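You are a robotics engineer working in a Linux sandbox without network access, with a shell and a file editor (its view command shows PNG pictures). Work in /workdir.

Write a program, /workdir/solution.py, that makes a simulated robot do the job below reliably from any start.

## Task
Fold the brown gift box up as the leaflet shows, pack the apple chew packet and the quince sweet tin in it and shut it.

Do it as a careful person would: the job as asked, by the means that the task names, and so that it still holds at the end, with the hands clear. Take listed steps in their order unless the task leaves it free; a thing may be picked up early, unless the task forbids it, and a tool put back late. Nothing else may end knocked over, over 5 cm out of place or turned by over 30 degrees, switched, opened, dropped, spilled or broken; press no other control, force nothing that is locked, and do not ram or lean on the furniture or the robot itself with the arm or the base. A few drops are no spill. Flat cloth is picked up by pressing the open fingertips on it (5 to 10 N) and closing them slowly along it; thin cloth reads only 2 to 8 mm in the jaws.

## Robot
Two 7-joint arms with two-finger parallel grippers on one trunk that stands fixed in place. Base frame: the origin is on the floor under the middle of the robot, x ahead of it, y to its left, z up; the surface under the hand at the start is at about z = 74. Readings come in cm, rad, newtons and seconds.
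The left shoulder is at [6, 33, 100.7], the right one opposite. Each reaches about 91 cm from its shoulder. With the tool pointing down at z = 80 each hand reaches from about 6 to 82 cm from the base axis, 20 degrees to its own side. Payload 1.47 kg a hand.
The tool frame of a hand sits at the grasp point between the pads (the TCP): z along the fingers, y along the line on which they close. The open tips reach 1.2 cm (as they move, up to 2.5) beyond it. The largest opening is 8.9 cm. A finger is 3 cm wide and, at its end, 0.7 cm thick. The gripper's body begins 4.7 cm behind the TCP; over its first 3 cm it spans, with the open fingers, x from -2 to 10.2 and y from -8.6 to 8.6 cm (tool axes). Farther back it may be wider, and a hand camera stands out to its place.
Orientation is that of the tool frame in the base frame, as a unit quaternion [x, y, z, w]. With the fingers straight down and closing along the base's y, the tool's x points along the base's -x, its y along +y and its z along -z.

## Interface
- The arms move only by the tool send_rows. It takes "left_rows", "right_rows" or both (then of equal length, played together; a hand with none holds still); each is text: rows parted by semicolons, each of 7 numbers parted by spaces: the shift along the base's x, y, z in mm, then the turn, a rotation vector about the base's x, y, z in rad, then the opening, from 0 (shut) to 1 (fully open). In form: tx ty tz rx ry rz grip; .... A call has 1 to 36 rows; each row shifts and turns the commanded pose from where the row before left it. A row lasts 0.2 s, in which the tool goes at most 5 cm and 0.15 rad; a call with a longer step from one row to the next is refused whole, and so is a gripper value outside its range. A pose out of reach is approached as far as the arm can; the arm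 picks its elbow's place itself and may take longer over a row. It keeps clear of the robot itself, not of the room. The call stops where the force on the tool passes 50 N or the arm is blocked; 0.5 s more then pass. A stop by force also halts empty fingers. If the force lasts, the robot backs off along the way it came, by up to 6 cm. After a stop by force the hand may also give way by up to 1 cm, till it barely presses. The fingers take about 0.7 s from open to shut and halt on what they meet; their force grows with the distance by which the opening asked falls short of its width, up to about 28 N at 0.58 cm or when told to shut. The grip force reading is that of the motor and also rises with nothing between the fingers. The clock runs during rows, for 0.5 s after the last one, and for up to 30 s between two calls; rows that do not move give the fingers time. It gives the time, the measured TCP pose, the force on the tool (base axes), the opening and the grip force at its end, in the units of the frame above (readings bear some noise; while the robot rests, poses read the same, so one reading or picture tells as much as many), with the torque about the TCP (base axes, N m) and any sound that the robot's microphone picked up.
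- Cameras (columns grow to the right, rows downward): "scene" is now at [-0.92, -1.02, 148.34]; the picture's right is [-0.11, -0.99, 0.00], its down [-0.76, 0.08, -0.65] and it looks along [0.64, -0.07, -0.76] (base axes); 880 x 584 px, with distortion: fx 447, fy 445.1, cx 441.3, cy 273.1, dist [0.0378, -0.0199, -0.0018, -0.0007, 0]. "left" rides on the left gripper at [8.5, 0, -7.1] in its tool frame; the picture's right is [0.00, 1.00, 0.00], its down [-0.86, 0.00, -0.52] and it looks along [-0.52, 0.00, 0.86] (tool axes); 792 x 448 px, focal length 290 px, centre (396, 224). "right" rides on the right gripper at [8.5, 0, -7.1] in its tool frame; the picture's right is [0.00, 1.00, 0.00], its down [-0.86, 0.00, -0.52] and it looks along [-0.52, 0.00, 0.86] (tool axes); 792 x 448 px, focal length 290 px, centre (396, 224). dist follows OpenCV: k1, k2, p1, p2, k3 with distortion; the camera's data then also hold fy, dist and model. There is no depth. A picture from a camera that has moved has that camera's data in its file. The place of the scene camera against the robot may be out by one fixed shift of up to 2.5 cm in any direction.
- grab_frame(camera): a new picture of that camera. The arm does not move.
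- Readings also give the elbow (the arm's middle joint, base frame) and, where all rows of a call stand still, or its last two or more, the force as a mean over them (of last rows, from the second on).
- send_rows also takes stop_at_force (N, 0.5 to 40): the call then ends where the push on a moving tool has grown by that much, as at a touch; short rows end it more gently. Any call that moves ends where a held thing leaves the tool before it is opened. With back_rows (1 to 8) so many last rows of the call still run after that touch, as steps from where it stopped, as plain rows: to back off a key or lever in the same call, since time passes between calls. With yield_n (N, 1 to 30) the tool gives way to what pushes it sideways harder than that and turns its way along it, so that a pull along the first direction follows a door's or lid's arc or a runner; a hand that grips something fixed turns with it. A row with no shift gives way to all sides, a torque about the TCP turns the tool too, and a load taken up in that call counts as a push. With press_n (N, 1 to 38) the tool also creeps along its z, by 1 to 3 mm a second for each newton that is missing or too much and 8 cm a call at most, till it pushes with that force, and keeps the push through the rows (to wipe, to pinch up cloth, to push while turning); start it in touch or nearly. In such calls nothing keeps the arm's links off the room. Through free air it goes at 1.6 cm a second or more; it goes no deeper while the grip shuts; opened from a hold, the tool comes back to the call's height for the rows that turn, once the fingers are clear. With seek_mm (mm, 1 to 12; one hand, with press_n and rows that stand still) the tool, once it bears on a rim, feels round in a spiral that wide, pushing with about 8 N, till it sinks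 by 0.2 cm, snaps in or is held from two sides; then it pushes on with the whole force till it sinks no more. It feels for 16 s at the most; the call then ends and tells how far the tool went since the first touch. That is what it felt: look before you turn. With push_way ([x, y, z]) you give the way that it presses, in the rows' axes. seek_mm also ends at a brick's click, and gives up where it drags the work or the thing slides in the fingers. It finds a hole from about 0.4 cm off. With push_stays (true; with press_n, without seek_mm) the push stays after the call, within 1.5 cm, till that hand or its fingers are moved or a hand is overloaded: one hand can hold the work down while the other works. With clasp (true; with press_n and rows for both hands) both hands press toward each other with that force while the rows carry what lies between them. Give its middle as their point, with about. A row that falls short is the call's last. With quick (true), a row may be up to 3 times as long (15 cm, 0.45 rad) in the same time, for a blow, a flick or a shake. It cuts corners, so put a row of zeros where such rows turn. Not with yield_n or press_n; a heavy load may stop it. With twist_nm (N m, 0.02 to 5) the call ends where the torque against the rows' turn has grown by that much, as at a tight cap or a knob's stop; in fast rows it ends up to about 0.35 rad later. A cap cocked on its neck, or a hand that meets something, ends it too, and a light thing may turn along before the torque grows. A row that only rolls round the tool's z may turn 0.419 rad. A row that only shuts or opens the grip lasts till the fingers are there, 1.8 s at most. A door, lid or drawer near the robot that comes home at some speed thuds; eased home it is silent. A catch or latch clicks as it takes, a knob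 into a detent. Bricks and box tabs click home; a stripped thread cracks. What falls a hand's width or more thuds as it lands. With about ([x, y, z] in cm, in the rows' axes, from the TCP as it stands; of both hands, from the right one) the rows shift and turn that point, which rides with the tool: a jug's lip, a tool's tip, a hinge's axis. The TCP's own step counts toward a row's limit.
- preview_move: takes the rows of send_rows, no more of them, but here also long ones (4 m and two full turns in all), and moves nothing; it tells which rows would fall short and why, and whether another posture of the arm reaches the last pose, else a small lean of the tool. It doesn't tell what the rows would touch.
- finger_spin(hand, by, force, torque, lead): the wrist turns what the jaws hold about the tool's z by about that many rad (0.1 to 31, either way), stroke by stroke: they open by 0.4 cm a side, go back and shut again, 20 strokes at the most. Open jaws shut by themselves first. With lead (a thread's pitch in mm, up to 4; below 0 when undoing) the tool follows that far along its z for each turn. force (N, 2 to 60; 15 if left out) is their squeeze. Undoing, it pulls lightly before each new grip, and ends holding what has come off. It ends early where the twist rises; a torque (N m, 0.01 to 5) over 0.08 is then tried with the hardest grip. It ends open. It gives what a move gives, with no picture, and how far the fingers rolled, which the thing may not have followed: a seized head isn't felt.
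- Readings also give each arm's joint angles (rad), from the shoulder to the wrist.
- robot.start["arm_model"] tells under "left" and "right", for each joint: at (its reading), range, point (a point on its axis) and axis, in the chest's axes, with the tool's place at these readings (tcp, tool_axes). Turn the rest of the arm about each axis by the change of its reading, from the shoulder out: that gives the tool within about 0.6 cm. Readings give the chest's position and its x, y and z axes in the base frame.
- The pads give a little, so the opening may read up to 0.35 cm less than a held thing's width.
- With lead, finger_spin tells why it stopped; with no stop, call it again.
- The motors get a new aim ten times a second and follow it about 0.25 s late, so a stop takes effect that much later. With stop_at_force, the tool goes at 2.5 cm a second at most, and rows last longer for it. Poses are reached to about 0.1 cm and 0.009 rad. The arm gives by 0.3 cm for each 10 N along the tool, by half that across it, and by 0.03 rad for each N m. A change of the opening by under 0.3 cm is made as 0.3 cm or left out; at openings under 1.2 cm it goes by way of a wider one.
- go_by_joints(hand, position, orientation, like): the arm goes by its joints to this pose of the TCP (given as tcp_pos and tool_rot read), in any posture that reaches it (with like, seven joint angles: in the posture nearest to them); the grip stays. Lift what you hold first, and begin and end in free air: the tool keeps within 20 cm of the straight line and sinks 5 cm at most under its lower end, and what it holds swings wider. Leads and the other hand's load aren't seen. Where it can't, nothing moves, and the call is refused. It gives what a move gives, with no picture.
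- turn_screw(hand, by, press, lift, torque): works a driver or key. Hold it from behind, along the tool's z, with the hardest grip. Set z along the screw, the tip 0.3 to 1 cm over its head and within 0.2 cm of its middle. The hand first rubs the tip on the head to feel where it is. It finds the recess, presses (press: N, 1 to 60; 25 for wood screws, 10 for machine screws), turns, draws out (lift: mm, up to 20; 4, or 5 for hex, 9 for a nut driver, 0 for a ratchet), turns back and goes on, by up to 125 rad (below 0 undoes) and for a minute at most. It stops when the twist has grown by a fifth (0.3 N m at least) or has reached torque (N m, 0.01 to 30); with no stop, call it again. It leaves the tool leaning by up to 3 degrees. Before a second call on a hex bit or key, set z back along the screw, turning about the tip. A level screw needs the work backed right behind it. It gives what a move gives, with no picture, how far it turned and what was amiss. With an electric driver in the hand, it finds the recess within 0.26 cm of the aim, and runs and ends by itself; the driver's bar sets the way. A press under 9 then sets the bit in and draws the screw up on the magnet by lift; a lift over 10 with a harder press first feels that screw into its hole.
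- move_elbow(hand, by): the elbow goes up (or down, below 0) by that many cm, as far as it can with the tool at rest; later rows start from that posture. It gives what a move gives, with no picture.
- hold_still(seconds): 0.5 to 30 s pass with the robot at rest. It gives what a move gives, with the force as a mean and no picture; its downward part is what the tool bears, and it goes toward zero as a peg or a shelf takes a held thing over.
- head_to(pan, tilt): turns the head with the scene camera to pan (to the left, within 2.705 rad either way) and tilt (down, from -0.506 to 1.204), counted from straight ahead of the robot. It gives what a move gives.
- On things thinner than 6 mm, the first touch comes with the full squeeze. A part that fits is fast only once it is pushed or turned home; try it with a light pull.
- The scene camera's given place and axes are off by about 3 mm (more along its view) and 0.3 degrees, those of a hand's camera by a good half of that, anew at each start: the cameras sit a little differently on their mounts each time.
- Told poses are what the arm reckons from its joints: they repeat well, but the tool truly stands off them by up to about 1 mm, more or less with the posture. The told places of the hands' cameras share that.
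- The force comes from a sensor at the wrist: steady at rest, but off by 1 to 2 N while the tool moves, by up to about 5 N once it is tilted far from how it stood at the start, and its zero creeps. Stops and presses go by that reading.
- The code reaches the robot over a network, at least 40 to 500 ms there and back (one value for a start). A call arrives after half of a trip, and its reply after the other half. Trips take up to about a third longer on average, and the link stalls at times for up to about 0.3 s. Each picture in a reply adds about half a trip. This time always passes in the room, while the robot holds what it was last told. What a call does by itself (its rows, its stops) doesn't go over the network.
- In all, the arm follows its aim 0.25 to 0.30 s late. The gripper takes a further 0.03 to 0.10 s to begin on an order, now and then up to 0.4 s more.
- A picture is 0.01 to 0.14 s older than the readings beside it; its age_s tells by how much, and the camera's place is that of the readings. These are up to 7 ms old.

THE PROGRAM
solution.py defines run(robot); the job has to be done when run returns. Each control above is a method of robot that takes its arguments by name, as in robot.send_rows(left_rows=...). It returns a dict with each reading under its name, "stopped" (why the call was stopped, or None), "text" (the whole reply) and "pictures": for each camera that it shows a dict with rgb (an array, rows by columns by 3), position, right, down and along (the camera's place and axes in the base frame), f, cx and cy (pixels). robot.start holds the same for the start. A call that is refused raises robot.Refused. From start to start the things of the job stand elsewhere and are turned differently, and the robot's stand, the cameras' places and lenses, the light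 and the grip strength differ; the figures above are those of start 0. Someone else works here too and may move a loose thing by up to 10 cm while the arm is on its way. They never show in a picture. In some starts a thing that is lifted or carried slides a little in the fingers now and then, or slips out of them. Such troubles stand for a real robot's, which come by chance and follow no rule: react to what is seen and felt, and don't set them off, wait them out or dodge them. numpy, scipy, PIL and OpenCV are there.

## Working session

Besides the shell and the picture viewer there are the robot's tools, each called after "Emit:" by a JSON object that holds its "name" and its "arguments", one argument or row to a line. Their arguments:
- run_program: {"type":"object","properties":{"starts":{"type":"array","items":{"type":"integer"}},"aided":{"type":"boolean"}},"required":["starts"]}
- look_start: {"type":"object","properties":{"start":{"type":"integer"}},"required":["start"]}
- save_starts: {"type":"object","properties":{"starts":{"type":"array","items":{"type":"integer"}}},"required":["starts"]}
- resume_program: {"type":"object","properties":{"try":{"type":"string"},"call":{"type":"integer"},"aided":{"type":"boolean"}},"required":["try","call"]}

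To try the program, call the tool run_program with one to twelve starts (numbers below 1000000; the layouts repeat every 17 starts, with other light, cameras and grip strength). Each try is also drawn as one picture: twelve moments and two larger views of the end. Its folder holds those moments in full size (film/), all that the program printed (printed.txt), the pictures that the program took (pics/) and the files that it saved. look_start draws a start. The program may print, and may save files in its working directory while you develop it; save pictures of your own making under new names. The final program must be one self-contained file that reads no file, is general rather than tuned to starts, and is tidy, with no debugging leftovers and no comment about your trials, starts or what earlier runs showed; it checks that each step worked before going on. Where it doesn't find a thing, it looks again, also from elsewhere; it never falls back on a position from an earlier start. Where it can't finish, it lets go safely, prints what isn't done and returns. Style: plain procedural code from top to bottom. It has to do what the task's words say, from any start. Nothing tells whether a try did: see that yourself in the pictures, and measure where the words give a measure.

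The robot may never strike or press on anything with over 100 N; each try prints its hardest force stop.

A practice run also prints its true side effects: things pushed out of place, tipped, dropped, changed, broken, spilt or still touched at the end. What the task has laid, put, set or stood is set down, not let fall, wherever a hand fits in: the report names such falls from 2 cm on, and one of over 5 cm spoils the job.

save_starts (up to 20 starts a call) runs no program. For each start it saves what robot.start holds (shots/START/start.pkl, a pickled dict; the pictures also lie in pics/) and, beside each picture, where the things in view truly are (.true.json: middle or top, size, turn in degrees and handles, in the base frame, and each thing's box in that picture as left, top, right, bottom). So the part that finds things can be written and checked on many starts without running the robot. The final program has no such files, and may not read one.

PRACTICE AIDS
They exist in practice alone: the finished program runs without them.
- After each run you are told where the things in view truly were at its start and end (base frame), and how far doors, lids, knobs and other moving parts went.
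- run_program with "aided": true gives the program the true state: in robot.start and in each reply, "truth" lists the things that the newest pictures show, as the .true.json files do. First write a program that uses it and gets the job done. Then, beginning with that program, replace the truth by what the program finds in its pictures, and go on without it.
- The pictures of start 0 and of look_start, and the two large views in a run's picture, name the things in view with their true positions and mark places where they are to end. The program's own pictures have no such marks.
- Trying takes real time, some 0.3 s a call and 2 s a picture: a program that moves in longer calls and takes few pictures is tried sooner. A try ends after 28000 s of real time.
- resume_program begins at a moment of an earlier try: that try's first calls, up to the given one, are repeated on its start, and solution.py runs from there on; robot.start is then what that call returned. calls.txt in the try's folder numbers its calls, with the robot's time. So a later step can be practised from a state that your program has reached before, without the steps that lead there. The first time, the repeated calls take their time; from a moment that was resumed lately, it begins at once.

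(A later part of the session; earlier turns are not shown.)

```bash
cd /workdir; sed -n 1,470p main.py
```

```text
"""Fold the gift box, pack the packet and the tin in it, and shut it.

Lengths are in cm and angles in degrees. The box frame has its origin on the table under the middle of the
base panel, with u toward the lid, v to the left and z up. A pose is (position, rotation, opening).
Folded card springs back, so each crease is bent well beyond its angle and held there a while.
"""
import re

import cv2
import numpy as np
from scipy.spatial.transform import Rotation

X, Y, Z = np.eye(3)
HANDS = ('left', 'right')
SIDE = {'left': 1, 'right': -1}
OTHER = {'left': 'right', 'right': 'left'}
TABLE = 74.0
RIGHT_SHOULDER = np.array([6, -33])
FULLY_OPEN = 8.88
CAMERA_PLACE = np.array([8.5, 0, -7.1])
CAMERA_AXES = np.array([[0, 1, 0], [-.8555, 0, -.5178], [-.5178, 0, .8555]])
WRIST_BENT_UP = [1.4, .6, -.7, 2.8, 0, -1, -.6]
FINGERTIP = np.array([[x * i, y * j, z] for x, y, z in ((1.5, .47, 0), (.8, 1.25, -.7))
                      for i in (1, -1) for j in (1, -1)])

CARD = .28
MID = CARD / 2
FRONT_CREASE = np.array([-5.41, 0, MID])
BACK_CREASE = np.array([5.41, 0, MID])
LID_CREASE = np.array([5.41, 0, 6.25])
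LID_LENGTH = 10.51
SIDE_CREASE = 8.84

GRID_X, GRID_Y = np.arange(30, 95, .1), np.arange(-60, 60, .1)
ITEM_HEIGHT = 1.8
ITEMS = {
    'apple chew packet': {'size': (11, 5.4), 'label': (10.2, 4.6), 'border': 'green',
                          'tints': (.2, .12, .06, .02, -.02)},
    'quince sweet tin': {'size': (9.6, 5.6), 'label': (7.7, 4), 'border': 'yellow',
                         'tints': (.62, .47, .37, .3, .22, .16)}}

S = {}


# ---------------------------------------------------------------- geometry

def sin(degrees):
    return np.sin(np.radians(degrees))


def cos(degrees):
    return np.cos(np.radians(degrees))


def unit(vector):
    return np.asarray(vector, float) / np.linalg.norm(vector)


def rot(axis, degrees):
    return Rotation.from_rotvec(unit(axis) * np.radians(degrees)).as_matrix()


def heading(vector):
    return np.degrees(np.arctan2(vector[1], vector[0]))


def require(condition, complaint):
    if not condition:
        raise RuntimeError(complaint)


# ---------------------------------------------------------------- model of the box, and pictures

def blank_panels():
    """The flat blank: name -> (parent, outline in the box frame, of which the first side is the crease)."""
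    def mirrored(half):
        return [(half[0][0], -half[0][1])] + half + [(u, -v) for u, v in half[:0:-1]]
    panels = {
        'base': (None, mirrored([(-5.41, 8.84), (5.41, 8.84)])),
        'front': ('base', mirrored([(-5.41, -8.5), (-11.45, -8.5)])),
        'back': ('base', mirrored([(5.41, 8.5), (11.52, 8.5)])),
        'lid': ('back', mirrored([(11.52, 7.71), (22.03, 7.71)])),
        'flap': ('lid', mirrored([(22.03, 7.3), (25.6, 7.3), (27, 6.7), (27.6, 5.3)]))}
    ear = [(5.68, 8.5), (11.33, 8.5), (11.15, 11), (9.75, 13.5), (5.68, 13.5)]
    wing = [(11.78, 7.71), (21.5, 7.71), (19.7, 13), (16.3, 13), (14.8, 12), (13.4, 10.7), (12.3, 9.4)]
    for h, s in SIDE.items():
        for name, parent, outline in (
                ('front ear', 'front', [(-u, v) for u, v in ear]), ('back ear', 'back', ear), ('wing', 'lid', wing),
                ('outer', 'base', [(-5.55, 8.84), (5.55, 8.84), (5.55, 14.94), (-5.55, 14.94)]),
                ('top', h + ' outer', [(-5.2, 14.94), (5.2, 14.94), (5.2, 15.63), (-5.2, 15.63)]),
                ('inner', h + ' top', [(-4.8, 15.63), (4.8, 15.63), (4.8, 21.7), (-4.8, 21.7)])):
            panels[h + ' ' + name] = (parent, [(u, v * s) for u, v in outline])
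    return panels


PANELS = blank_panels()


def folded_panels(angles):
    """Each panel's outline and the normal of its inner face (box frame), with the creases at these angles."""
    frames, panels = {None: (np.eye(3), np.zeros(3))}, {}
    for name, (parent, outline) in PANELS.items():
        flat = np.array([(u, v, MID) for u, v in outline])
        a, b, c = flat[:3]
        T = rot((b - a) * np.cross(b - a, c - a)[2], angles.get(name, 0))
        R, p = frames[parent]
        R, p = frames[name] = R @ T, p + R @ (a - T @ a)
        panels[name] = flat @ R.T + p, R[:, 2]
    return panels


def visible_edges(angles, eye, names):
    """Points on those edges of the named panels that this eye sees, and the edges' directions (box frame)."""
    panels = folded_panels(angles)
    points, ways, lifts = [], [], []
    for name in names:
        corners, normal = panels[name]
        creases = [panels[n][0][:2] for n, (parent, _) in PANELS.items() if parent == name]
        for i, (a, b) in enumerate(zip(corners, np.roll(corners, -1, 0))):
            if any(np.linalg.norm(np.cross([a - c, b - c], unit(d - c))) < .05 for c, d in creases):
                continue
            if i == 0 and abs(angles.get(name, 0)) < 20:
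                continue
            way, lift = unit(b - a), MID * np.sign((eye - a) @ normal) * normal
            n = int(np.ceil(np.linalg.norm(b - a) / .5))
            points += [a + (b - a) * (k + .5) / n for k in range(n)]
            ways += [way] * n
            lifts += [lift] * n
    points, ways, lifts = np.reshape([points, ways, lifts], (3, -1, 3))
    rays = (eye - points) / np.linalg.norm(eye - points, axis=1, keepdims=True)
    seen = np.ones(len(points), bool)
    for corners, _ in panels.values():
        sides = np.roll(corners, -1, 0) - corners
        normal = unit(np.cross(sides[0], sides[1]))
        t = (corners[0] - points) @ normal / (rays @ normal + 1e-9)
        inside = np.cross(sides, (points + t[:, None] * rays)[:, None] - corners) @ normal > 0
        seen &= ~(inside.all(1) & (t > .3))
    return (points + lifts)[seen], ways[seen]


def project(pic, points):
    axes = np.array([pic['right'], pic['down'], pic['along']])
    x, y, z = np.moveaxis((points - pic['position']) @ axes.T, -1, 0)
    x, y = x / np.maximum(z, 1), y / np.maximum(z, 1)
    k1, k2, p1, p2, k3 = pic.get('dist', np.zeros(5))
    r2 = np.minimum(x * x + y * y, 3)
    gain = 1 + r2 * (k1 + r2 * (k2 + r2 * k3))
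    x, y = x * gain + 2 * p1 * x * y + p2 * (r2 + 2 * x * x), y * gain + 2 * p2 * x * y + p1 * (r2 + 2 * y * y)
    return np.stack([x * pic['f'] + pic['cx'], y * pic.get('fy', pic['f']) + pic['cy']], -1).astype(np.float32)


def edge_maps(pic):
    """For eight directions, how far each pixel of card or wood stands out as an edge; zero on all else."""
    log = np.log(pic['rgb'].astype(np.float32) + 10)
    warmth = cv2.GaussianBlur(log[..., 0] - log[..., 2], (0, 0), 1.2)
    brown = cv2.erode((warmth > .5 * np.quantile(warmth, .8)).astype(np.uint8), np.ones((5, 5)))
    y, x = np.mgrid[-7:8, -7:8]
    maps = []
    for a in np.arange(8) * 22.5:
        along, across = x * cos(a) + y * sin(a), y * cos(a) - x * sin(a)
        step = cv2.filter2D(log, -1, across * np.exp(-across ** 2 / 1.6 - along ** 2 / 10))
        plain = sample = step[::4, ::4][brown[::4, ::4] > 0]
        for _ in range(4):
            whiten = np.linalg.cholesky(np.linalg.inv(np.cov(plain.T) + 1e-6 * np.eye(3))).astype(np.float32)
            size = np.linalg.norm(sample @ whiten, axis=1)
            plain = sample[size <= np.quantile(size, .75)]
        size = np.linalg.norm(step @ whiten, axis=2)
        edge = size / (size + 6) * brown
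        level = cv2.GaussianBlur(edge, (0, 0), 6) / (cv2.GaussianBlur(np.float32(brown), (0, 0), 6) + 1e-3)
        maps.append((edge - level) * brown)
    return np.array(maps)


def edge_support(pic, points, ways, shifts, blur):
    """How well the picture bears out these edges (base frame), for each shift of them; blur is in cm."""
    if not len(points):
        return np.zeros(len(shifts))
    if 'edges' not in pic:
        pic['edges'] = {0: edge_maps(pic)}
    if blur not in pic['edges']:
        sigma = max(.8, blur * pic['f'] / np.linalg.norm(points.mean(0) - pic['position']))
        pic['edges'][blur] = np.vstack([cv2.GaussianBlur(m, (0, 0), sigma) for m in pic['edges'][0]])
    dx, dy = (project(pic, points + .25 * ways) - project(pic, points - .25 * ways)).T
    direction = np.round(np.degrees(np.arctan2(dy, dx)) / 22.5) % 8
    x, y = np.moveaxis(project(pic, points + shifts[:, None]), -1, 0)
    rows = len(pic['rgb'])
    y = np.where((y > 0) & (y < rows - 1), y + direction * rows, -9).astype(np.float32)
    return cv2.remap(pic['edges'][blur], x.copy(), y, cv2.INTER_LINEAR) @ np.minimum(np.hypot(dx, dy), 2.5) / 2.5


def lineage(name):
    return [name] + lineage(PANELS[name][0]) if name else []


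def fit_box(pic, C, R, span, turn, axes=(X, Y)):
    """The box's origin and axes, within span (along the axes) and turn of those given, and their support."""
    angles = S['angles']
    steady = [name for name in PANELS if all(angles.get(n, 0) in (0, 90) for n in lineage(name))]
    for step in (.6, .2, .06):
        points, ways = visible_edges(angles, R.T @ (pic['position'] - C), PANELS if step > .5 else steady)
        ticks = [np.arange(-round(span / step), round(span / step) + 1) * step] * 2
        ticks += [np.arange(-3, 4) * step * 2] * (len(axes) - 2)
        shifts = np.stack(np.meshgrid(*ticks), -1).reshape(-1, len(axes)) @ np.array(axes)
        turns = [rot(Z, i * step * 3) @ R for i in range(-round(turn / step / 3), round(turn / step / 3) + 1)]
        support = np.array([edge_support(pic, C + points @ T.T, ways @ T.T, shifts, step / 2) for T in turns])
        i, j = np.unravel_index(support.argmax(), support.shape)
        C, R, span, turn = C + shifts[j], turns[i], 1.4 * step, 4 * step
    return C, R, support.max() + panel_support(pic, C, R, angles, PANELS)


def panel_support(pic, C, R, angles, names):
    points, ways = visible_edges(angles, R.T @ (pic['position'] - C), names)
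    return edge_support(pic, C + points @ R.T, ways @ R.T, np.zeros((1, 3)), .2)[0]


def fit_crease(pic, C, R, name):
    """The angle of one crease; where the picture leaves it in doubt, angles near the expected one win."""
    moving = [n for n in PANELS if name in lineage(n)]
    trials = np.arange(-41 if name == 'lid' else -11, 97 if name in ('lid', 'back') else 131, 2)
    support = np.array([panel_support(pic, C, R, {**S['angles'], name: a}, moving) for a in trials])
    likely = np.exp(-((trials - S['angles'][name]) / 20) ** 2)
    return trials[(support * (1 + .4 * likely) + 1.5 * likely).argmax()]


def lid_is_shut(pic):
    """Whether the thin frame that is printed on the lid shows just where it does on a shut box."""
    u, v = np.meshgrid(np.arange(-5.3, 5.35, .1), np.arange(-5.5, 5.6, .2), indexing='ij')
    pixels = project(pic, S['C'] + np.dstack([u, v, np.full_like(u, LID_CREASE[2] + MID)]) @ S['R'].T)
    shade = np.log(cv2.remap(pic['rgb'], pixels, None, cv2.INTER_CUBIC).mean((1, 2)) + 1)
    line = np.minimum(shade[:-8], shade[8:]) - shade[4:-4]
    return min(line[:11].max(), line[-11:].max()) > .03


def overhead(pic, z):
    """The picture's log colours on the level plane at height z: rows along x, columns along y, 1 mm apart."""
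    x, y = np.meshgrid(GRID_X, GRID_Y, indexing='ij')
    log = cv2.GaussianBlur(np.log(pic['rgb'].astype(np.float32) + 10), (0, 0), .7)
    pixels = project(pic, np.dstack([x, y, np.full_like(x, z)]))
    return cv2.remap(log, pixels, None, cv2.INTER_LINEAR, borderValue=(np.nan,) * 3)


def table_edge(pics):
    """The x at which the grey floor gives way to the wood."""
    plane = np.hstack([overhead(pic, TABLE)[:, abs(GRID_Y) < 45] for pic in pics])
    warmth = 2 * plane[..., 0] - plane[..., 2]
    rise = np.nan_to_num(np.clip(warmth[6:] - warmth[:-6], -.3, .3)).mean(1)
    rise = np.convolve(rise, np.hanning(9), 'same')
    return GRID_X[3 + rise[GRID_X[3:-3] < 56].argmax()]


def find_item(pic, name, level):
    """The middle and heading of an item that lies at this level, from its label or else its outline; or None."""
    item = ITEMS[name]
    red, green, blue = np.moveaxis(np.nan_to_num(overhead(pic, level + ITEM_HEIGHT)), -1, 0)
    tint = green - red if item['border'] == 'green' else (green - blue - .6 * (red - green)) * (red > green)
    shapes = []
    for least in item['tints']:
        coloured = np.uint8(tint > least)
        blobs = cv2.findContours(cv2.dilate(coloured, np.ones((5, 5))), cv2.RETR_EXTERNAL, cv2.CHAIN_APPROX_SIMPLE)
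        for hull in map(cv2.convexHull, blobs[0]):
            if 4000 < cv2.contourArea(hull) < 13000:
                inside = cv2.erode(cv2.fillConvexPoly(np.zeros_like(coloured), hull, 1), np.ones((7, 7)))
                label = cv2.morphologyEx(inside & (1 - coloured), cv2.MORPH_OPEN, np.ones((3, 3)))
                holes = cv2.findContours(label, cv2.RETR_EXTERNAL, cv2.CHAIN_APPROX_SIMPLE)[0]
                shapes += [(cv2.convexHull(hole), item['label']) for hole in holes]
                if least in item['tints'][:4] and label.sum() < .2 * inside.sum():
                    shapes.append((hull, np.add(item['size'], .7)))
    best, found = .16, None
    for outline, size in shapes:
        corners = cv2.boxPoints(cv2.minAreaRect(outline))[:, ::-1] / 10 + [GRID_X[0], GRID_Y[0]]
        short, long = sorted(np.diff(corners[:3], axis=0), key=np.linalg.norm)
        sides = np.linalg.norm([long, short], axis=1)
        misfit = np.abs(sides / size - 1).max()
        if misfit < best and cv2.contourArea(outline) / 100 > .9 * sides.prod():
            best, found = misfit, (np.array([*corners.mean(0), level]), heading(long))
    return found


# ---------------------------------------------------------------- poses

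def tool(camera_heading, lean=0, lean_heading=0):
    """Fingers down with the camera on that heading; then the hand leans over toward lean_heading."""
    return rot([-sin(lean_heading), cos(lean_heading), 0], lean) @ rot(Z, camera_heading) @ np.diag([1., -1, -1])


def side_tool(hand, lean):
    """The hand leans out to its own side, with the jaws closing along u."""
    return tool(-90 * SIDE[hand], lean, 90 * SIDE[hand])


def tip_reach(opening):
    """How far the fingertips stand beyond the TCP."""
    return np.sqrt(5.5 ** 2 - (opening / 2 - .9) ** 2) - 3.01


def in_base(point):
    return S['C'] + S['R'] @ point


def tips_at(point, R, opening=0):
    """The pose with the middle of the fingertips at this point; point and R are in the box frame."""
    return in_base(point - R[:, 2] * tip_reach(opening)), S['R'] @ R, opening


def pushing(crease, flat, upright, radius, angle, R):
    """Shut fingertips just behind a panel that points along flat at 0 degrees and along upright at 90."""
    normal = upright * cos(angle) - flat * sin(angle)
    point = crease + radius * (flat * cos(angle) + upright * sin(angle))
    return tips_at(point - normal * ((FINGERTIP @ R.T @ normal).max() + MID), R)


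def camera_over(eye, target, up=X):
    along = unit(np.subtract(target, eye))
    right = unit(np.cross(along, up))
    R = Rotation.from_matrix(np.stack([right, np.cross(along, right), along], 1) @ CAMERA_AXES).as_matrix()
    return eye - R @ CAMERA_PLACE, R, FULLY_OPEN


def shifted(pose, u=0, v=0, z=0):
    return pose[0] + S['R'] @ [u, v, z], pose[1], pose[2]


def drawn_back(pose, distance):
    return pose[0] - distance * pose[1][:, 2], pose[1], pose[2]


def opened(pose, opening):
    return pose[0], pose[1], opening


def turned(pose, point, axis, degrees):
    """The pose turned about a line that is given in the box frame."""
    T, point = rot(S['R'] @ axis, degrees), in_base(point)
    return point + T @ (pose[0] - point), T @ pose[1], pose[2]


# ---------------------------------------------------------------- moving the hands

def call(control, **arguments):
    reply = getattr(S['robot'], control)(**arguments)
    S['readings'].update(reply)
    S['clicks'] += str(reply.get('heard')).count('click')
    return reply


def wait(seconds):
    call('hold_still', seconds=seconds)


def width(hand):
    return S['readings'][hand + '_width']


def here(hand):
    return S['aim'][hand]


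def take_reading_as_aim(hand):
    R = Rotation.from_quat(S['readings'][hand + '_tool_rot']).as_matrix()
    S['aim'][hand] = np.array(S['readings'][hand + '_tcp_pos'], float), R, here(hand)[2]


def go(hand, *poses, step=4.0, turn=.13, **options):
    """Go straight from pose to pose, by step cm and turn rad a row at most. Tells whether a touch ended it."""
    S['holds'].setdefault(hand, None)
    aims = [here(hand)]
    for p, R, opening in poses:
        p0, R0, _ = aims[-1]
        twist = Rotation.from_matrix(R @ R0.T).as_rotvec()
        n = int(np.ceil(max(1, np.linalg.norm(p - p0) / step - 1e-3, np.linalg.norm(twist) / turn - 1e-3)))
        aims += [(p0 + (p - p0) * t, Rotation.from_rotvec(twist * t).as_matrix() @ R0, opening)
                 for t in np.arange(1, n + 1) / n]
    batch, rest = aims[:37], aims[37:]
    rows = [(*(b[0] - a[0]) * 10, *Rotation.from_matrix(b[1] @ a[1].T).as_rotvec(), np.clip(b[2] / FULLY_OPEN, 0, 1))
            for a, b in zip(batch, batch[1:])]
    options[hand + '_rows'] = ';'.join(' '.join('%.5f' % x for x in row) for row in rows)
    reply = call('send_rows', **options)
    S['aim'][hand] = batch[-1]
    fell_short = any('out of reach' in key for key in reply)
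    if reply['stopped'] or fell_short:
        take_reading_as_aim(hand)
    if reply['stopped'] and 'left the tool' in reply['stopped']:
        row = re.search(r'row (\d+)', reply['stopped'])
        rest = aims[int(row.group(1)):] if row else aims[-1:]
    elif reply['stopped']:
        require('stop_at_force' in options, 'the %s hand was stopped' % hand)
        return True
    elif fell_short:
        require(np.linalg.norm(here(hand)[0] - batch[-1][0]) < 1.5, 'the %s hand could not reach' % hand)
    return bool(rest) and go(hand, *rest, step=step + .01, turn=turn + .001, **options)


def swing_and_twist(hand, R):
    """The tool's lean, as a rotation vector, and its camera's heading within the range of the last joint."""
    axis = np.cross(R[:, 2], Z)
    swing = axis / max(np.linalg.norm(axis), 1e-9) * np.arccos(np.clip(-R[2, 2], -1, 1))
    middle = -40 * SIDE[hand]
    return swing, (heading(Rotation.from_rotvec(-swing).as_matrix() @ R[:, 0]) - middle + 180) % 360 - 180 + middle


def travel(hand, *poses, **options):
    """Like go, for free air: the tool turns the way round that the last joint allows."""
    way = [here(hand)]
    for p, R, opening in poses:
        p0, (swing0, twist0), (swing, twist) = way[-1][0], swing_and_twist(hand, way[-1][1]), swing_and_twist(hand, R)
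        n = 1 + int(np.hypot(twist - twist0, np.degrees(np.linalg.norm(swing - swing0))) / 21)
        for t in np.arange(1, n + 1) / n:
            lean = Rotation.from_rotvec(swing0 + (swing - swing0) * t).as_matrix()
            way.append((p0 + (p - p0) * t, lean @ tool(twist0 + (twist - twist0) * t), opening))
    go(hand, *way[1:], **options)
    take_reading_as_aim(hand)


def go_by_joints(hand, pose, like=None):
    """Go by the joints, by default into the plain posture with the elbow over the line from shoulder to hand."""
    p, R, _ = pose
    s = SIDE[hand]
    shoulder = -s * np.arctan2(p[1] - 33 * s, p[0] - 6)
    plain = [float(shoulder), -.2, 0, 2.2, 0, 1.2, float(shoulder + s * np.radians(swing_and_twist(hand, R)[1]))]
    call('go_by_joints', hand=hand, position=p.tolist(), orientation=Rotation.from_matrix(R).as_quat().tolist(),
         like=like or plain)
    S['holds'].setdefault(hand, None)
    take_reading_as_aim(hand)


def grip(hand, opening):
    go(hand, opened(here(hand), opening))


def press(hand, force):
    """Press straight down; the push stays until the hand is moved again."""
    go(hand, *[here(hand)] * 3, press_n=force, push_way=[0, 0, -1], push_stays=True)
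    take_reading_as_aim(hand)
    S['pressing'].add(hand)


def unload(hand):
    if hand in S['pressing']:
        S['pressing'].remove(hand)
        travel(hand, shifted(here(hand), z=2.6), step=.7)


def park(hand):
    pose = np.array([48., 30 * SIDE[hand], 98]), side_tool(hand, 20), here(hand)[2]
    travel(hand, pose)
    try:
        go_by_joints(hand, pose)
    except S['robot'].Refused:
        print('The %s arm keeps its posture.' % hand)
    del S['holds'][hand]


def release(hand):
    """Let go of whatever the hand holds, back out along the fingers and park."""
    if hand not in S['holds']:
        return
    held, S['holds'][hand] = S['holds'][hand], None
    if held == 'item':
        go(hand, shifted(here(hand), z=TABLE + 2.5 - here(hand)[0][2]), step=.3, stop_at_force=4)
    if held in ('front', 'side', 'item'):
        grip(hand, max(width(hand) + .8, 3.4 if held == 'front' else 2.4))
    unload(hand)
    if here(hand)[0][2] < TABLE + 22:
        go(hand, drawn_back(here(hand), 8), step=2.5)
    park(hand)


# ---------------------------------------------------------------- looking

def picture(camera):
```

```bash
cd /workdir; sed -n 470,830p main.py
```

```text
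def picture(camera):
    pic = dict(call('grab_frame', camera=camera)['pictures'][camera])
    if camera == 'scene':
        T, shift = S['scene error']
        pic.update({axis: T @ pic[axis] for axis in ('right', 'down', 'along')}, position=T @ pic['position'] + shift)
    return pic


def locate(expected=None, camera='scene'):
    """Measure the box's pose and the creases whose expected angles are given. Tells whether the box had moved."""
    S['angles'].update(expected or {})
    pic = picture(camera)
    C, R, support = fit_box(pic, S['C'], S['R'], 1.8, 4)
    far = fit_box(pic, S['C'], S['R'], 13, 20)
    if far[2] > 1.3 * support:
        C, R, support = far
    require(support > 30, 'the box is not to be seen')
    for name in expected or {}:
        S['angles'][name] = fit_crease(pic, C, R, name)
    shift, turn = C - S['C'], heading(S['R'].T @ R[:, 0])
    gain = .5 if np.linalg.norm(shift) < .5 and abs(turn) < 2 else 1
    S['C'], S['R'] = S['C'] + gain * shift, rot(Z, gain * turn) @ S['R']
    return np.linalg.norm(shift) > 1 or abs(turn) > 4


def search_box():
    """Find the box, with a hand's camera where the scene camera fails."""
    for camera in ('scene',) + HANDS:
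        if camera != 'scene':
            travel(camera, camera_over([52, 14 * SIDE[camera], 116], [55, 5 * SIDE[camera], TABLE]))
        try:
            return locate(camera=camera)
        except RuntimeError:
            require(camera != HANDS[-1], 'the box is not to be found')
        finally:
            release(camera)


def approach(hand, *poses):
    """Travel up to the box; unless the other hand has it fast, make sure that it still stands where it did."""
    travel(hand, *poses)
    require(S['holds'].get(OTHER[hand]) in ('front', 'side') or not locate(), 'the box has been moved')


def survey():
    """Find the blank and the table's edge, and work out the scene camera's error."""
    call('head_to', pan=0, tilt=.93)
    for x, z in ((55, 110), (59, 115), (51, 106)):
        for hand in sorted(HANDS, key=lambda h: here(h)[0][1] * SIDE[h]):
            go_by_joints(hand, camera_over([x, 17 * SIDE[hand], z], [x + 2, 10 * SIDE[hand], TABLE]))
        pics = [picture(hand) for hand in HANDS]
        S['C'], S['R'], support = max((fit_box(pic, np.array([x, 0, TABLE]), np.eye(3), 17, 40) for pic in pics),
                                      key=lambda fit: fit[2])
        if support > 70:
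            break
    require(support > 70, 'the flat box is not to be found')
    S['edge'] = table_edge(pics)
    S['home'] = np.array([max(54, S['edge'] + 7), 0, TABLE])
    S['sightings'] = {name: find_item(pics[0], name, TABLE) or find_item(pics[1], name, TABLE) for name in ITEMS}
    release('left')

    # Half a turn of the wrist reverses the hand camera's own error, so two such views average it out.
    S['scene error'], pairs = (np.eye(3), np.zeros(3)), []
    spot = np.array([min(S['C'][0], 55), np.clip(S['C'][1], -8, 3), TABLE + 23])
    for camera_heading in (124, -56):
        travel('right', (spot, tool(camera_heading), FULLY_OPEN))
        near, scene = picture('right'), picture('scene')
        C, R, near_support = fit_box(near, S['C'], S['R'], 3, 5)
        c, r, support = fit_box(scene, C, R, 3.6, 2, (scene['right'], scene['down'], scene['along']))
        require(min(near_support, support) > 50, 'the flat box has been moved')
        pairs.append((*C, *c, heading(R[:, 0]), heading(r[:, 0])))
    mean = np.mean(pairs, 0)
    T = rot(Z, mean[6] - mean[7])
    S['C'], S['R'], S['scene error'] = mean[:3], rot(Z, mean[6]), (T, mean[:3] - T @ mean[3:6])


# ---------------------------------------------------------------- holding the box

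def front_jaws(hand, angle, radius, low, high):
    """Jaws over the front wall's plane at this angle, with the pads at low and high off that plane."""
    T = rot(Y, angle - 90)
    point = FRONT_CREASE + [0, 3.6 * SIDE[hand], 0] + T @ [(low + high) / 2, 0, radius]
    return tips_at(point, T @ side_tool(hand, 25), high - low)


def settle_front(hand, angle):
    """Lower the pinched front wall until its crease meets the table, which tells where the crease is."""
    S['holds'][hand], S['angles']['front'] = 'front', angle
    require(.12 < width(hand) < .65, 'the front wall is not in the jaws')
    touched = go(hand, shifted(here(hand), z=-1.2), step=.06, stop_at_force=3)
    u, _, z = S['R'].T @ (here(hand)[0] - in_base(FRONT_CREASE))
    if touched:
        S['C'] = in_base(X * np.clip(u + z * cos(angle) / sin(angle), -.5, .5))
        go(hand, shifted(here(hand), z=.12))


def hold_front(hand):
    if S['holds'].get(hand) == 'front':
        return
    release(hand)
    locate({'front': S['angles']['front']})
    plane = max(S['angles']['front'], 45)
    slant = sin(plane - S['angles']['front'])
    radius = 2.8 if plane > 55 else 3.6
    low = min(-6.1 * slant - .65, -1.7)
    wide = front_jaws(hand, plane, radius, low, low + 3.4)
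    approach(hand, drawn_back(wide, 9))
    go(hand, drawn_back(wide, 4), wide, step=2)
    near = front_jaws(hand, plane, radius, -6.1 * slant - MID - .45, -radius * slant + MID + .45)
    shut = shifted(front_jaws(hand, plane, radius, 0, 0), z=.4)
    go(hand, near, near, near, ((2 * near[0] + shut[0]) / 3, shut[1], 0), shut, shut, step=.7)
    settle_front(hand, plane)


def bend_front(hand, angle):
    start = S['angles']['front']
    turns = np.linspace(0, angle - start, 2 + int(abs(angle - start) / 6))[1:]
    go(hand, *[turned(here(hand), FRONT_CREASE + .1 * Z, Y, turn) for turn in turns])
    S['angles']['front'] = angle


def carry_home(hand):
    p, R, opening = here(hand)
    go(hand, (S['home'] + S['R'].T @ (p - S['C']), S['R'].T @ R, opening), step=1.5, turn=.05)
    S['C'], S['R'] = S['home'], np.eye(3)
    require(width(hand) > .12, 'the box has slipped out of the jaws')


def hold_flat_side(hand):
    """Press on the side wall while it still lies flat."""
    if S['holds'].get(hand) != 'flat':
        release(hand)
        pose = tips_at([0, 17.3 * SIDE[hand], CARD + 1.07], side_tool(hand, 40), 6)
        approach(hand, shifted(pose, z=8))
        go(hand, shifted(pose, z=.4))
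        press(hand, 20)
        S['holds'][hand] = 'flat'


def astride(hand, height, opening, out=0):
    """Fingers on both faces of a side wall, leaning so that the palm is over the wall's top at this height."""
    R = tool(180, 38, 180)
    palm = np.array([-3, (SIDE_CREASE + MID + out - opening / 2) * SIDE[hand], height])
    return in_base(palm - R @ [1.8, 0, -4.7]), S['R'] @ R, opening


def hold_side(hand):
    if S['holds'].get(hand) != 'side':
        release(hand)
        pose = astride(hand, 8.2, 3.5, 1.25)
        approach(hand, drawn_back(pose, 9))
        go(hand, pose, step=2.5)
        pinch_side(hand)


def pinch_side(hand):
    """Shut the jaws on the doubled side wall; its tabs may have to scrape over the floor first."""
    S['holds'][hand] = 'side'
    for _ in range(5):
        grip(hand, 0)
        if width(hand) > 1.3:
            wait(2.5)
        if width(hand) <= 1.3:
            break
        grip(hand, width(hand) + .5)
    require(.7 < width(hand) <= 1.3, 'the %s side wall is not doubled' % hand)


def bring_home():
    """Look for the box, and carry it back if it stands far from the place of work."""
    search_box()
    if S['angles'] and (np.linalg.norm(S['C'] - S['home']) > 2.5 or abs(heading(S['R'][:, 0])) > 6):
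        hand = 'left' if S['C'][1] > 0 else 'right'
        (hold_side if S['angles'].get(hand + ' top') == 90 else hold_front)(hand)
        carry_home(hand)
        release(hand)


# ---------------------------------------------------------------- front and back wall

def drag_to_edge(hand):
    """Slide the blank, by pressing on it, until its front wall overhangs the table's edge."""
    release(OTHER[hand])
    pose = tips_at([.5, 0, CARD + .31], tool(0, 12), 7.5)
    approach(hand, shifted(pose, z=8))
    go(hand, shifted(pose, z=.4))
    press(hand, 9)
    require(not locate(), 'the box has been moved')
    for _ in range(6):
        shift = [S['edge'] + 7.5, 3.6, TABLE] - in_base(3.6 * Y)
        if abs(shift[0]) < .45 and abs(shift[1]) < 2.5:
            return press(hand, 15)
        p, R, opening = here(hand)
        go(hand, (p + shift + .4 * unit(shift), S['R'].T @ R, opening),
           step=1, turn=.04, press_n=9, push_way=[0, 0, -1])
        take_reading_as_aim(hand)
        S['C'], S['R'] = S['C'] + .8 * shift, rot(Z, .6 * heading(S['R'][:, 0]))
        locate()
    raise RuntimeError('the blank did not follow the hand')


def raise_front():
    """Fork the overhanging front wall, lift it, and carry the blank back onto the table by it."""
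    if not S['angles']:
        if np.linalg.norm(S['C'][:2] - RIGHT_SHOULDER) > 64:
            drag_to_edge('left')
        drag_to_edge('right')
        way = [front_jaws('left', 45, r * cos(45 - a), -r * sin(45 - a) - MID, 4 - r * sin(45 - a) - MID)
               for a, r in np.linspace([-26, 5], [45, 4.2], 9)]
        go_by_joints('left', shifted(way[0], -1, 4, 10), like=WRIST_BENT_UP)
        go('left', shifted(way[0], -3, 0, 1))
        go('left', way[0], step=1.5)
        go('left', *way[1:])
        S['angles']['front'] = 45
        shut = front_jaws('left', 45, 3, 0, 0)
        go('left', *[front_jaws('left', 45, r, -MID, gap - MID) for r, gap in ((3.8, 3), (3.3, 2), *[(3, 1.2)] * 3)],
           shut, shut)
        S['holds']['left'] = 'front'
        release('right')
        go('left', shifted(here('left'), z=.4))
        settle_front('left', 45)
    hold_front('left')
    carry_home('left')
    bend_front('left', 69)
    wait(3)
    bend_front('left', 45)
    release('left')
    locate({'front': 36})
    require(S['angles']['front'] > 20, 'the front wall has not come up')


def raise_back():
    """Tip the lid off the table by pressing the front wall down, get a finger under it and swing it up."""
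    R = side_tool('right', 60)
    under = tips_at([17.3, -10.4, 2.5], R)
    travel('right', shifted(under, 0, -8, 10), shifted(under, 0, -6, 1))
    tipping = [tips_at([-3.91 - 4.3 * cos(a), 2, .33 + 4.3 * sin(a)], tool(180), 5) for a in (48, 36, 24, 12, 0)]
    approach('left', shifted(tipping[0], z=5))
    go('left', *tipping, step=1)
    go('right', under)
    go('left', *tipping[::-1], shifted(tipping[0], z=3), step=1)
    on_base = tips_at([.3, 2, CARD + .63], tool(180, 25, 180), 5)
    travel('left', shifted(on_base, z=7), shifted(on_base, z=3.5))
    go('left', shifted(on_base, z=.2), step=.7)
    press('left', 18)
    way = [pushing(BACK_CREASE - 10.4 * Y, X, Z, 12.3, a, R) for a in np.linspace(22, 102, 19)]
    go('right', *way)
    wait(2)
    go('right', *way[:2:-1], shifted(way[3], v=-7))
    release('left')
    locate({'back': 46, 'front': 28})
    require(S['angles']['back'] > 30, 'the back wall has not come up')


def crease_front():
    hold_front('left')
    carry_home('left')
    bend_front('left', 128)
    wait(6)
    bend_front('left', 78)
    release('left')
    locate({'front': 74})
    require(S['angles']['front'] > 62, 'the front wall does not stay up')


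def crease_back():
    """Push the lid far over the base, nearer and nearer to the back wall so that the lid's crease is spared."""
    hold_flat_side('left')
    keys = np.array([(42, 12, 9.6, 0), (80, 11, 9.6, 0), (112, 9.5, 9.6, 35), (120, 9, 6.8, 35), (130, 7.3, 6.8, 35),
                     (148, 7, 6.8, 25)])
    way = []
    for angle in (*range(35, 112, 7), *range(112, 149, 4)):
        radius, v, pitch = [np.interp(angle, keys[:, 0], column) for column in keys.T[1:]]
        way.append(pushing(BACK_CREASE - v * Y, X, Z, radius, angle, rot(Y, pitch) @ side_tool('right', 60)))
    travel('right', shifted(way[0], 0, -8, 2))
    go('right', shifted(way[0], v=-3), *way)
    wait(7)
    go('right', *way[:4:-1], shifted(way[5], v=-8))
    locate({'back': 82, 'front': 74})
    require(S['angles']['back'] > 69, 'the back wall does not stay up')


# ---------------------------------------------------------------- ears and side walls

def push_flap_in(hand, way):
    """Swing an ear or a wing along this way, hold it there, and back out until it no longer follows."""
    s = SIDE[hand]
    travel(hand, shifted(way[0], 0, 7 * s, 2))
    go(hand, *way, step=2)
    wait(5)
    go(hand, *way[-2:7:-1], shifted(way[8], v=3 * s), shifted(way[8], 0, 12 * s, 2), step=2)


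def fold_ears(hand):
    s = SIDE[hand]
    release(hand)
    hold_flat_side(OTHER[hand])
    for end in (-1, 1):
        crease = np.array([5.7 * end, 8.495 * s, 2.2])
        push_flap_in(hand, [pushing(crease, Y * s, -X * end, radius, angle, side_tool(hand, 60))
                            for angle, radius in np.linspace([-20, 4.3], [145, 3.8], 15)])
    ears = {hand + ' front ear': 82, hand + ' back ear': 82}
    locate({'back': 80, 'front': 72, **ears})
    require(all(S['angles'][ear] > 60 for ear in ears), 'the %s ears do not stay in' % hand)


def side_jaws(hand, inner, lean, opening):
    """The inner fingertip's pad at this place (out, up), the other one farther out and lower."""
    out, up = np.add(inner, opening / 2 * np.array([cos(lean), -sin(lean)]))
    return tips_at([-.8, out * SIDE[hand], up], tool(180, lean, 90 * SIDE[hand]), opening)


def scooping(hand, angle, lean, opening):
    """The inner finger under the side wall, which stands straight at this angle."""
    crease, along, normal = np.array([[SIDE_CREASE, MID], [cos(angle), sin(angle)], [sin(angle), -cos(angle)]])
    back, up = np.array([[sin(lean), cos(lean)], [-cos(lean), sin(lean)]])
    if angle < 90 - lean:
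        return side_jaws(hand, crease + 12.75 * along - 2.3 * back - 1.4 * up, lean, opening)
    depth = max(0, -.47 * up @ normal, -(1.25 * up + .7 * back) @ normal)
    return side_jaws(hand, crease + 10.5 * along + (depth + MID) * normal, lean, opening)


def rolling(hand, angle, outer_height, radius, lean=None):
    """One finger outside the upright outer wall, the other on the inner wall, rolled over by this angle."""
    top = min(.6 * angle, 90)
    crease = np.array([SIDE_CREASE - .685 * sin(top), MID + 6.1 + .685 * cos(top)])
    inner = crease + radius * np.array([-sin(angle), cos(angle)]) + MID * np.array([cos(angle), sin(angle)])
    out, up = [SIDE_CREASE + MID, MID + outer_height] - inner
    return side_jaws(hand, inner, lean or heading([out, -up]), np.hypot(out, up))


def reach_under_side(hand, pivot, angle):
    """The other hand tips the box about its far side, so that a finger gets under the flat side wall."""
    s, other = SIDE[hand], OTHER[hand]
    level = here(other)
    under = tips_at([-.8, 19.2 * s, 1.1], tool(180, 48, 90 * s))
    travel(hand, shifted(under, 0, 7 * s, 10), shifted(under, 0, 5 * s, .5))
    go(other, turned(level, -pivot * s * Y, X, angle * s), turn=.04)
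    go(hand, under, step=2)
    go(other, level, turn=.04)
    require(width(other) > .12, 'the box has slipped out of the jaws')


def roll_side_over(hand):
    """Scoop the side wall up, roll it over the ears and pinch it together."""
    S['clicks'] = 0
    go(hand, *[scooping(hand, *key) for key in ((20, 48, 0), (30, 50, 0), (40, 53, 0), (50, 56, 0), (60, 60, 1.5),
                                                (70, 60, 3), (80, 60, 4.5), (90, 60, 5))], step=1.5)
    way = [rolling(hand, *key) for key in (
        (15, 5, 3.6, 60), (30, 5, 3.6, 60), (45, 4.7, 3.7, 60), (60, 4.4, 3.9), (75, 4.1, 4.1), (90, 3.7, 4.3),
        (105, 3.2, 4.4), (120, 2.6, 4.6), (135, 1.9, 4.8), (150, 1.4, 5), (165, 1.2, 5), (180, 1.2, 5))]
    go(hand, *way[:3], turn=.06, step=1)
    go(hand, *way[3:10], turn=.06)
    S['holds'][hand] = 'side'
    go(hand, opened(way[10], 0), opened(way[11], 0), turn=.06)
    require(width(hand) > .7, 'the %s side wall has not come up' % hand)
    S['angles'].update({hand + ' outer': 70, hand + ' top': 60, hand + ' inner': 60})
    pinch_side(hand)
    wait(2)
```

```bash
cd /workdir; sed -n 830,1180p main.py
```

```text
def press_tabs(hand):
    """The palm presses the wall's top down while the jaws only guide the tabs into their slots."""
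    go(hand, opened(shifted(here(hand), v=-.5 * SIDE[hand]), width(hand) + 1.1))
    unload(hand)
    go(hand, astride(hand, 8, here(hand)[2]), turn=.08, step=1)
    go(hand, *[astride(hand, 7.7, .9)] * 2)
    for force in (12, 25, 38):
        if force < 38 or S['clicks'] < 2:
            press(hand, force)
    wait(2)


def fold_side(hand):
    s, other = SIDE[hand], OTHER[hand]
    first, flat = S['angles'].get(other + ' top') != 90, hand + ' top' not in S['angles']
    release(hand)
    if first:
        hold_front(other)
        carry_home(other)
        if flat:
            # The front wall is still slack here: sprung upright, it would twist in the jaws as the box tips.
            reach_under_side(hand, 20, 8.5)
        bend_front(other, 90)
    else:
        hold_side(other)
        if flat:
            reach_under_side(hand, 11, 11)
    (roll_side_over if flat else hold_side)(hand)
    press_tabs(hand)
    if S['clicks'] < 2:
        grip(hand, 0)
        press(hand, 38)
        wait(3)
        if S['clicks'] < 2 and first:
            # While the back wall leans, its ear stands too high for the wall's top to come down.
            release(other)
            way = [pushing(BACK_CREASE - 5 * s * Y, X, Z, 19, a, side_tool(other, 60)) for a in (72, 81, 90, 99)]
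            travel(other, shifted(way[0], 0, -14 * s, 2), shifted(way[0], 0, -6 * s, 1))
            go(other, *way)
            press(hand, 38)
            wait(2)
            go(other, way[0], shifted(way[0], 0, -14 * s, 2))
        require(S['clicks'] >= 2, 'the %s tabs have not clicked home' % hand)
        press_tabs(hand)
    S['angles'].update({hand + ' ' + name: 90 for name in ('outer', 'top', 'inner', 'front ear', 'back ear')},
                       front=90, back=89)
    release(other)
    grip(hand, width(hand) + 1.1)
    unload(hand)
    go(hand, astride(hand, 8.2, 2, .5))
    pinch_side(hand)


# ---------------------------------------------------------------- wings and tuck flap

def fold_wing(hand):
    s = SIDE[hand]
    if S['holds'].get(hand) != 'side':
        release(hand)
    hold_side(OTHER[hand])
    release(hand)
    locate()
    keys = np.array([(0, 0, 4.2), (15, 1.2, 4.2), (30, 1.9, 4.2), (50, 1.7, 4.1), (70, 1.1, 3.9), (90, .3, 3.8),
                     (110, -.4, 3.8), (130, -1.2, 3.8), (155, -2.1, 3.8)])
    way = []
    for angle in range(-25, 156, 12):
        sway, radius = [np.interp(angle, keys[:, 0], column) for column in keys.T[1:]]
        R = rot(Z, s * np.interp(angle, (90, 155), (0, 25))) @ side_tool(hand, 60)
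        way.append(pushing(LID_CREASE + [-sway, 7.71 * s, 4.6], Y * s, -X, radius, angle, R))
    push_flap_in(hand, way)
    locate({hand + ' wing': 97})
    require(S['angles'][hand + ' wing'] > 72, 'the %s wing does not stay in' % hand)


def lid_edge(lid, v):
    """A point on the tuck flap's crease, with the lid at this angle."""
    return LID_CREASE + rot(Y, -lid) @ [0, v, LID_LENGTH]


def flap_jaws(lid, flap, opening):
    T = rot(Y, -lid - flap)
    return tips_at(lid_edge(lid, 2.5) + 2.1 * T[:, 2], T @ side_tool('left', 25), opening)


def fold_tuck_flap():
    """Pinch the flap and roll it forward, drawing the lid back so that it stays clear of the box's mouth."""
    release('left')
    hold_side('right')
    lid, flap = S['angles'].get('lid', 0), S['angles'].get('flap', 0)
    wide = shifted(flap_jaws(lid, flap, 8.5), 1.4 * cos(lid + flap), 0, .6)
    travel('left', drawn_back(wide, 7))
    go('left', wide, step=2)
    go('left', *[shifted(flap_jaws(lid, flap, opening), opening / 6) for opening in (6, 4, 2, 1.2, 1.2, 0)])
    S['holds']['left'] = 'front'
    require(width('left') > .12, 'the tuck flap is not in the jaws')
    go('left', *[shifted(flap_jaws(*key[:2], 0), key[2]) for key in np.linspace([lid, flap, 0], [-56, 135, .3], 16)])
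    wait(5)
    go('left', *[shifted(flap_jaws(*key[:2], 0), key[2]) for key in np.linspace([-56, 135, .3], [-30, 72, .15], 8)])
    release('left')
    press_tabs('right')
    release('right')
    locate({'lid': -23, 'flap': 73})
    require(S['angles']['lid'] < -10 and S['angles']['flap'] > 55, 'the tuck flap does not stay folded')


# ---------------------------------------------------------------- packing

def in_box(point):
    u, v, _ = S['R'].T @ (point - S['C'])
    return abs(u) < 4 and abs(v) < 6


def search_item(name):
    """Look for an item from one place after another, beginning on the side where it was seen last."""
    seen = S['sightings'][name]
    hands = HANDS if seen and seen[0][1] > 0 else HANDS[::-1]
    for x, y, z in ((60, 33, 104), (50, 6, 108), (65, 20, 110), (62, 45, 108), (48, 28, 106)):
        for hand in hands:
            release(OTHER[hand])
            travel(hand, camera_over([x, y * SIDE[hand], z], [x + 3, y * SIDE[hand], TABLE]))
            found = find_item(picture(hand), name, TABLE)
            if found:
                S['sightings'][name] = found
                return found
    raise RuntimeError('the %s is not to be found' % name)


def item_pose(hand, middle, item_heading, opening):
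    """Jaws across an item, leaning as they must in the box to keep the hand off the lid."""
    s = SIDE[hand]
    R = rot(Z, (item_heading + 55 * s + 90) % 180 - 90 + 35 * s) @ rot(Y, -10) @ side_tool(hand, 0)
    return middle + .7 * Z - R[:, 2] * tip_reach(opening), R, opening


def over_box(hand, u, z, opening, out=0):
    return item_pose(hand, in_base([u, out * SIDE[hand], z]), heading(S['R'][:, 1]), opening)


def pick_item(hand, name, found):
    across = ITEMS[name]['size'][1]
    opening = across + 1.3 if in_box(found[0]) else 8.4
    for _ in range(3):
        travel(hand, shifted(item_pose(hand, *found, opening), u=-2, z=10))
        before, found = found, find_item(picture(hand), name, found[0][2]) or found
        if np.linalg.norm(found[0] - before[0]) < 1.5:
            break
    pose = item_pose(hand, *found, across)
    go(hand, opened(shifted(pose, z=6), opening))
    touched = go(hand, opened(pose, opening), step=.5, stop_at_force=8)
    require(in_box(found[0]) or not touched, 'something is in the way of the fingers')
    now = find_item(picture(hand), name, found[0][2]) or found
    require(np.linalg.norm(now[0] - found[0]) < 1.3, 'the %s has been moved' % name)
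    go(hand, *[opened(here(hand), across + .6)] * 2)
    grip(hand, across - .15)
    check_held(hand, name)
    go(hand, shifted(here(hand), z=3), step=1.5)
    check_held(hand, name)


def check_held(hand, name):
    excess = width(hand) - here(hand)[2]
    S['holds'][hand] = 'item' if excess > .08 else None
    require(.08 < excess < 1, 'the %s is not in the jaws' % name)


def way_over_wall(hand):
    """From beside the box to over its mouth, just clear of the side wall and ahead of the lid's wing."""
    return [over_box(hand, u, z, here(hand)[2], out)
            for u, out, z in ((1, 22, 3), (.5, 17.5, 7.8), (-2, 11.5, 7.8), (-2, 3.5, 7.8), (.4, 0, 7.5))]


def carry_over_wall(hand, name):
    travel(hand, way_over_wall(hand)[0])
    check_held(hand, name)
    locate()
    S['lifted over'][name] = hand
    go(hand, *way_over_wall(hand), step=2.5)
    check_held(hand, name)


def set_in_box(hand, name, floor):
    """Lower the item, and let go once it is borne."""
    squeeze = here(hand)[2]
    if not go(hand, *[over_box(hand, .6, z, squeeze) for z in (6.5, floor + .7)], step=.5, stop_at_force=8):
        go(hand, over_box(hand, .6, floor - .2, squeeze), step=.1, stop_at_force=3)
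    check_held(hand, name)
    if here(hand)[0][2] > over_box(hand, .6, floor + 1.8, squeeze)[0][2]:
        go(hand, *way_over_wall(hand)[::-1], step=2.5)
        raise RuntimeError('the %s does not go into the box' % name)
    grip(hand, squeeze + .85)
    S['holds'][hand] = None
    go(hand, shifted(here(hand), z=5), step=2)


def clear_rim(hand, name):
    """An item that has slipped out over a side wall may lean on it: feel for its upper end and lay it on the table."""
    squeeze = ITEMS[name]['size'][1] - .15
    travel(hand, over_box(hand, -2, 12, 8.4, 17))
    go(hand, *[over_box(hand, -2, 6.3, 8.4, out) for out in (17, 8.7)], step=1, stop_at_force=8)
    go(hand, *[over_box(hand, -2, 6.3, squeeze + .75, 8.7)] * 3)
    grip(hand, squeeze)
    if width(hand) > squeeze + .08:
        S['holds'][hand] = 'item'
        way = ((-2, 9.5, 17), (0, 15, 16), (3, 29, 6.5))
        go(hand, *[over_box(hand, u, z, squeeze, out) for u, out, z in way], step=2)
    release(hand)
    bring_home()


def make_room(hand):
    """This hand draws the box toward its own side, away from an item that lies too close to be taken."""
    release(OTHER[hand])
    hold_side(hand)
    go(hand, shifted(here(hand), v=8 * SIDE[hand]), step=1.5)
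    S['C'] = in_base(8 * SIDE[hand] * Y)
    release(hand)


def pack(name):
    """An item that lies in the box already has slipped; it is taken up once more and set down in its place."""
    floor = CARD + ITEM_HEIGHT * len(S['packed'])
    if name in S['lifted over']:
        clear_rim(S['lifted over'][name], name)
    found = search_item(name)
    inside = in_box(found[0])
    hand = 'left' if found[0][1] > S['C'][1] else 'right'
    if not inside and abs(found[0][1] - S['C'][1]) < 17:
        make_room(OTHER[hand])
    release(OTHER[hand])
    if not (inside and name in S['taken anew']):
        if inside:
            S['taken anew'].add(name)
        pick_item(hand, name, (found[0] + inside * floor * Z, found[1]))
        if not inside:
            carry_over_wall(hand, name)
        set_in_box(hand, name, floor)
        travel(hand, over_box(hand, -1.4, 11.3, here(hand)[2]))
        found = find_item(picture(hand), name, TABLE + floor)
    release(hand)
    require(found and in_box(found[0]), 'the %s is not to be seen in the box' % name)
    S['packed'].append(name)


# ---------------------------------------------------------------- shutting

def behind_lid(lid, inset, opening, lean, pitch=0):
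    """The rear fingertip on the lid's outer face, inset from its edge; the other one stands ahead of it."""
    point = lid_edge(lid, -1) + rot(Y, -lid) @ [MID, 0, -inset]
    point[0] = max(point[0], lid_edge(lid, -1)[0] + MID)
    T = rot(Y, -pitch)
    return tips_at(point + T @ [-opening / 2, 0, 1.5 * sin(lean)], T @ side_tool('right', lean), opening)


def tucking(lid, inset, flap, gap, down):
    """One fingertip on the lid, inset from its edge; the other so far down the tuck flap and a gap off it."""
    rear = lid_edge(lid, -1) + rot(Y, -lid) @ [MID, 0, -inset]
    front = lid_edge(lid, -1) + rot(Y, -lid - flap) @ [MID + gap, 0, down]
    T = rot(Y, -heading((rear - front)[::2]))
    return tips_at((rear + front) / 2 + T @ [0, 0, 1.5 * sin(20)], T @ side_tool('right', 20),
                   np.linalg.norm(rear - front))


def hold_rim():
    """The left jaws nudge the box, take the top corner of its wall between them and press it down."""
    pose = tips_at([0, 8.63 - .725 * cos(65), 6.75 - .725 * sin(65)], tool(180, 65, 90), 1.45)
    approach('left', shifted(pose, 0, 7, 3))
    go('left', shifted(pose, v=2))
    go('left', pose, shifted(pose, z=-.3), step=.5)
    S['C'] = in_base(-.35 * Y)
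    press('left', 30)


def shut_lid():
    """Swing the lid down, squeezing the tuck flap in behind the front wall on the way, and press it home."""
    hold_rim()
    way = [behind_lid(lid, 2.2, 8.4, lean)
           for lid, lean in ((-33, 35), (-22, 35), (-11, 33), (0, 30), (10, 27), (20, 24))]
    travel('right', drawn_back(way[0], 8))
    go('right', *way, step=2)
    go('right', *[tucking(*key) for key in (
        (30, 2.6, 78, 1.2, 6), (38, 3.2, 78, 1, 5), (44, 3.8, 80, .3, 3.8), (47, 4, 95, 0, 3.3), (50, 4, 108, 0, 3.2),
        (53, 4, 117, 0, 3.2), (58, 4, 118, 0, 3.2), (62, 4, 116, 0, 3.2), (66, 4, 113, 0, 3.1))], step=1.5)
    way = [behind_lid(*key, 15, 15) for key in ((68, 3.8, 5.5), (72, 3.4, 6), (77, 3, 6), (82, 2.6, 6), (87, 2.4, 6))]
    require(not go('right', *way, step=.5, stop_at_force=15), 'the lid has caught on the rim')
    press('right', 4)
    press('right', 10)
    wait(5)
    release('right')
    release('left')
    S['angles'].update(lid=91, flap=89)
    wait(3)
    locate()
    require(lid_is_shut(picture('scene')), 'the lid does not stay shut')


# ---------------------------------------------------------------- the job

STEPS = (
    ('finding the box', survey),
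    ('raising the front wall', raise_front),
    ('raising the back wall', raise_back),
    ('creasing the front wall', crease_front),
    ('creasing the back wall', crease_back),
    ('folding the right ears', fold_ears, 'right'),
    ('folding the left ears', fold_ears, 'left'),
    ('folding the right side wall', fold_side, 'right'),
    ('folding the left side wall', fold_side, 'left'),
    ('folding the right wing', fold_wing, 'right'),
    ('folding the left wing', fold_wing, 'left'),
    ('folding the tuck flap', fold_tuck_flap),
    ('packing the apple chew packet', pack, 'apple chew packet'),
    ('packing the quince sweet tin', pack, 'quince sweet tin'),
    ('shutting the lid', shut_lid))


def clear_hands():
    for hand in sorted(HANDS, key=lambda h: S['holds'].get(h) is not None):
        for _ in range(2):
            try:
                release(hand)
            except (RuntimeError, S['robot'].Refused) as trouble:
                print('While letting go: %s.' % trouble)


def attempt(what, step, *arguments):
    """Do one step; after a trouble let go, look anew and begin the step again. Tells whether it is done."""
    for _ in range(6):
        try:
            if step is not survey and not S['holds']:
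                bring_home()
            step(*arguments)
            return True
        except (RuntimeError, S['robot'].Refused) as trouble:
            print('While %s: %s.' % (what, trouble))
            clear_hands()
    return False


def run(robot):
    S.clear()
    S.update(robot=robot, readings=dict(robot.start), clicks=0, holds={}, pressing=set(), angles={}, packed=[])
    S['lifted over'], S['taken anew'] = {}, set()
    S['aim'] = {hand: (None, None, FULLY_OPEN) for hand in HANDS}
    for hand in HANDS:
        take_reading_as_aim(hand)
    for i, step in enumerate(STEPS):
        if not attempt(*step):
            print('Not done: %s.' % ', '.join(left[0] for left in STEPS[i:]))
            return
    print('The box is folded, packed and shut.')
```

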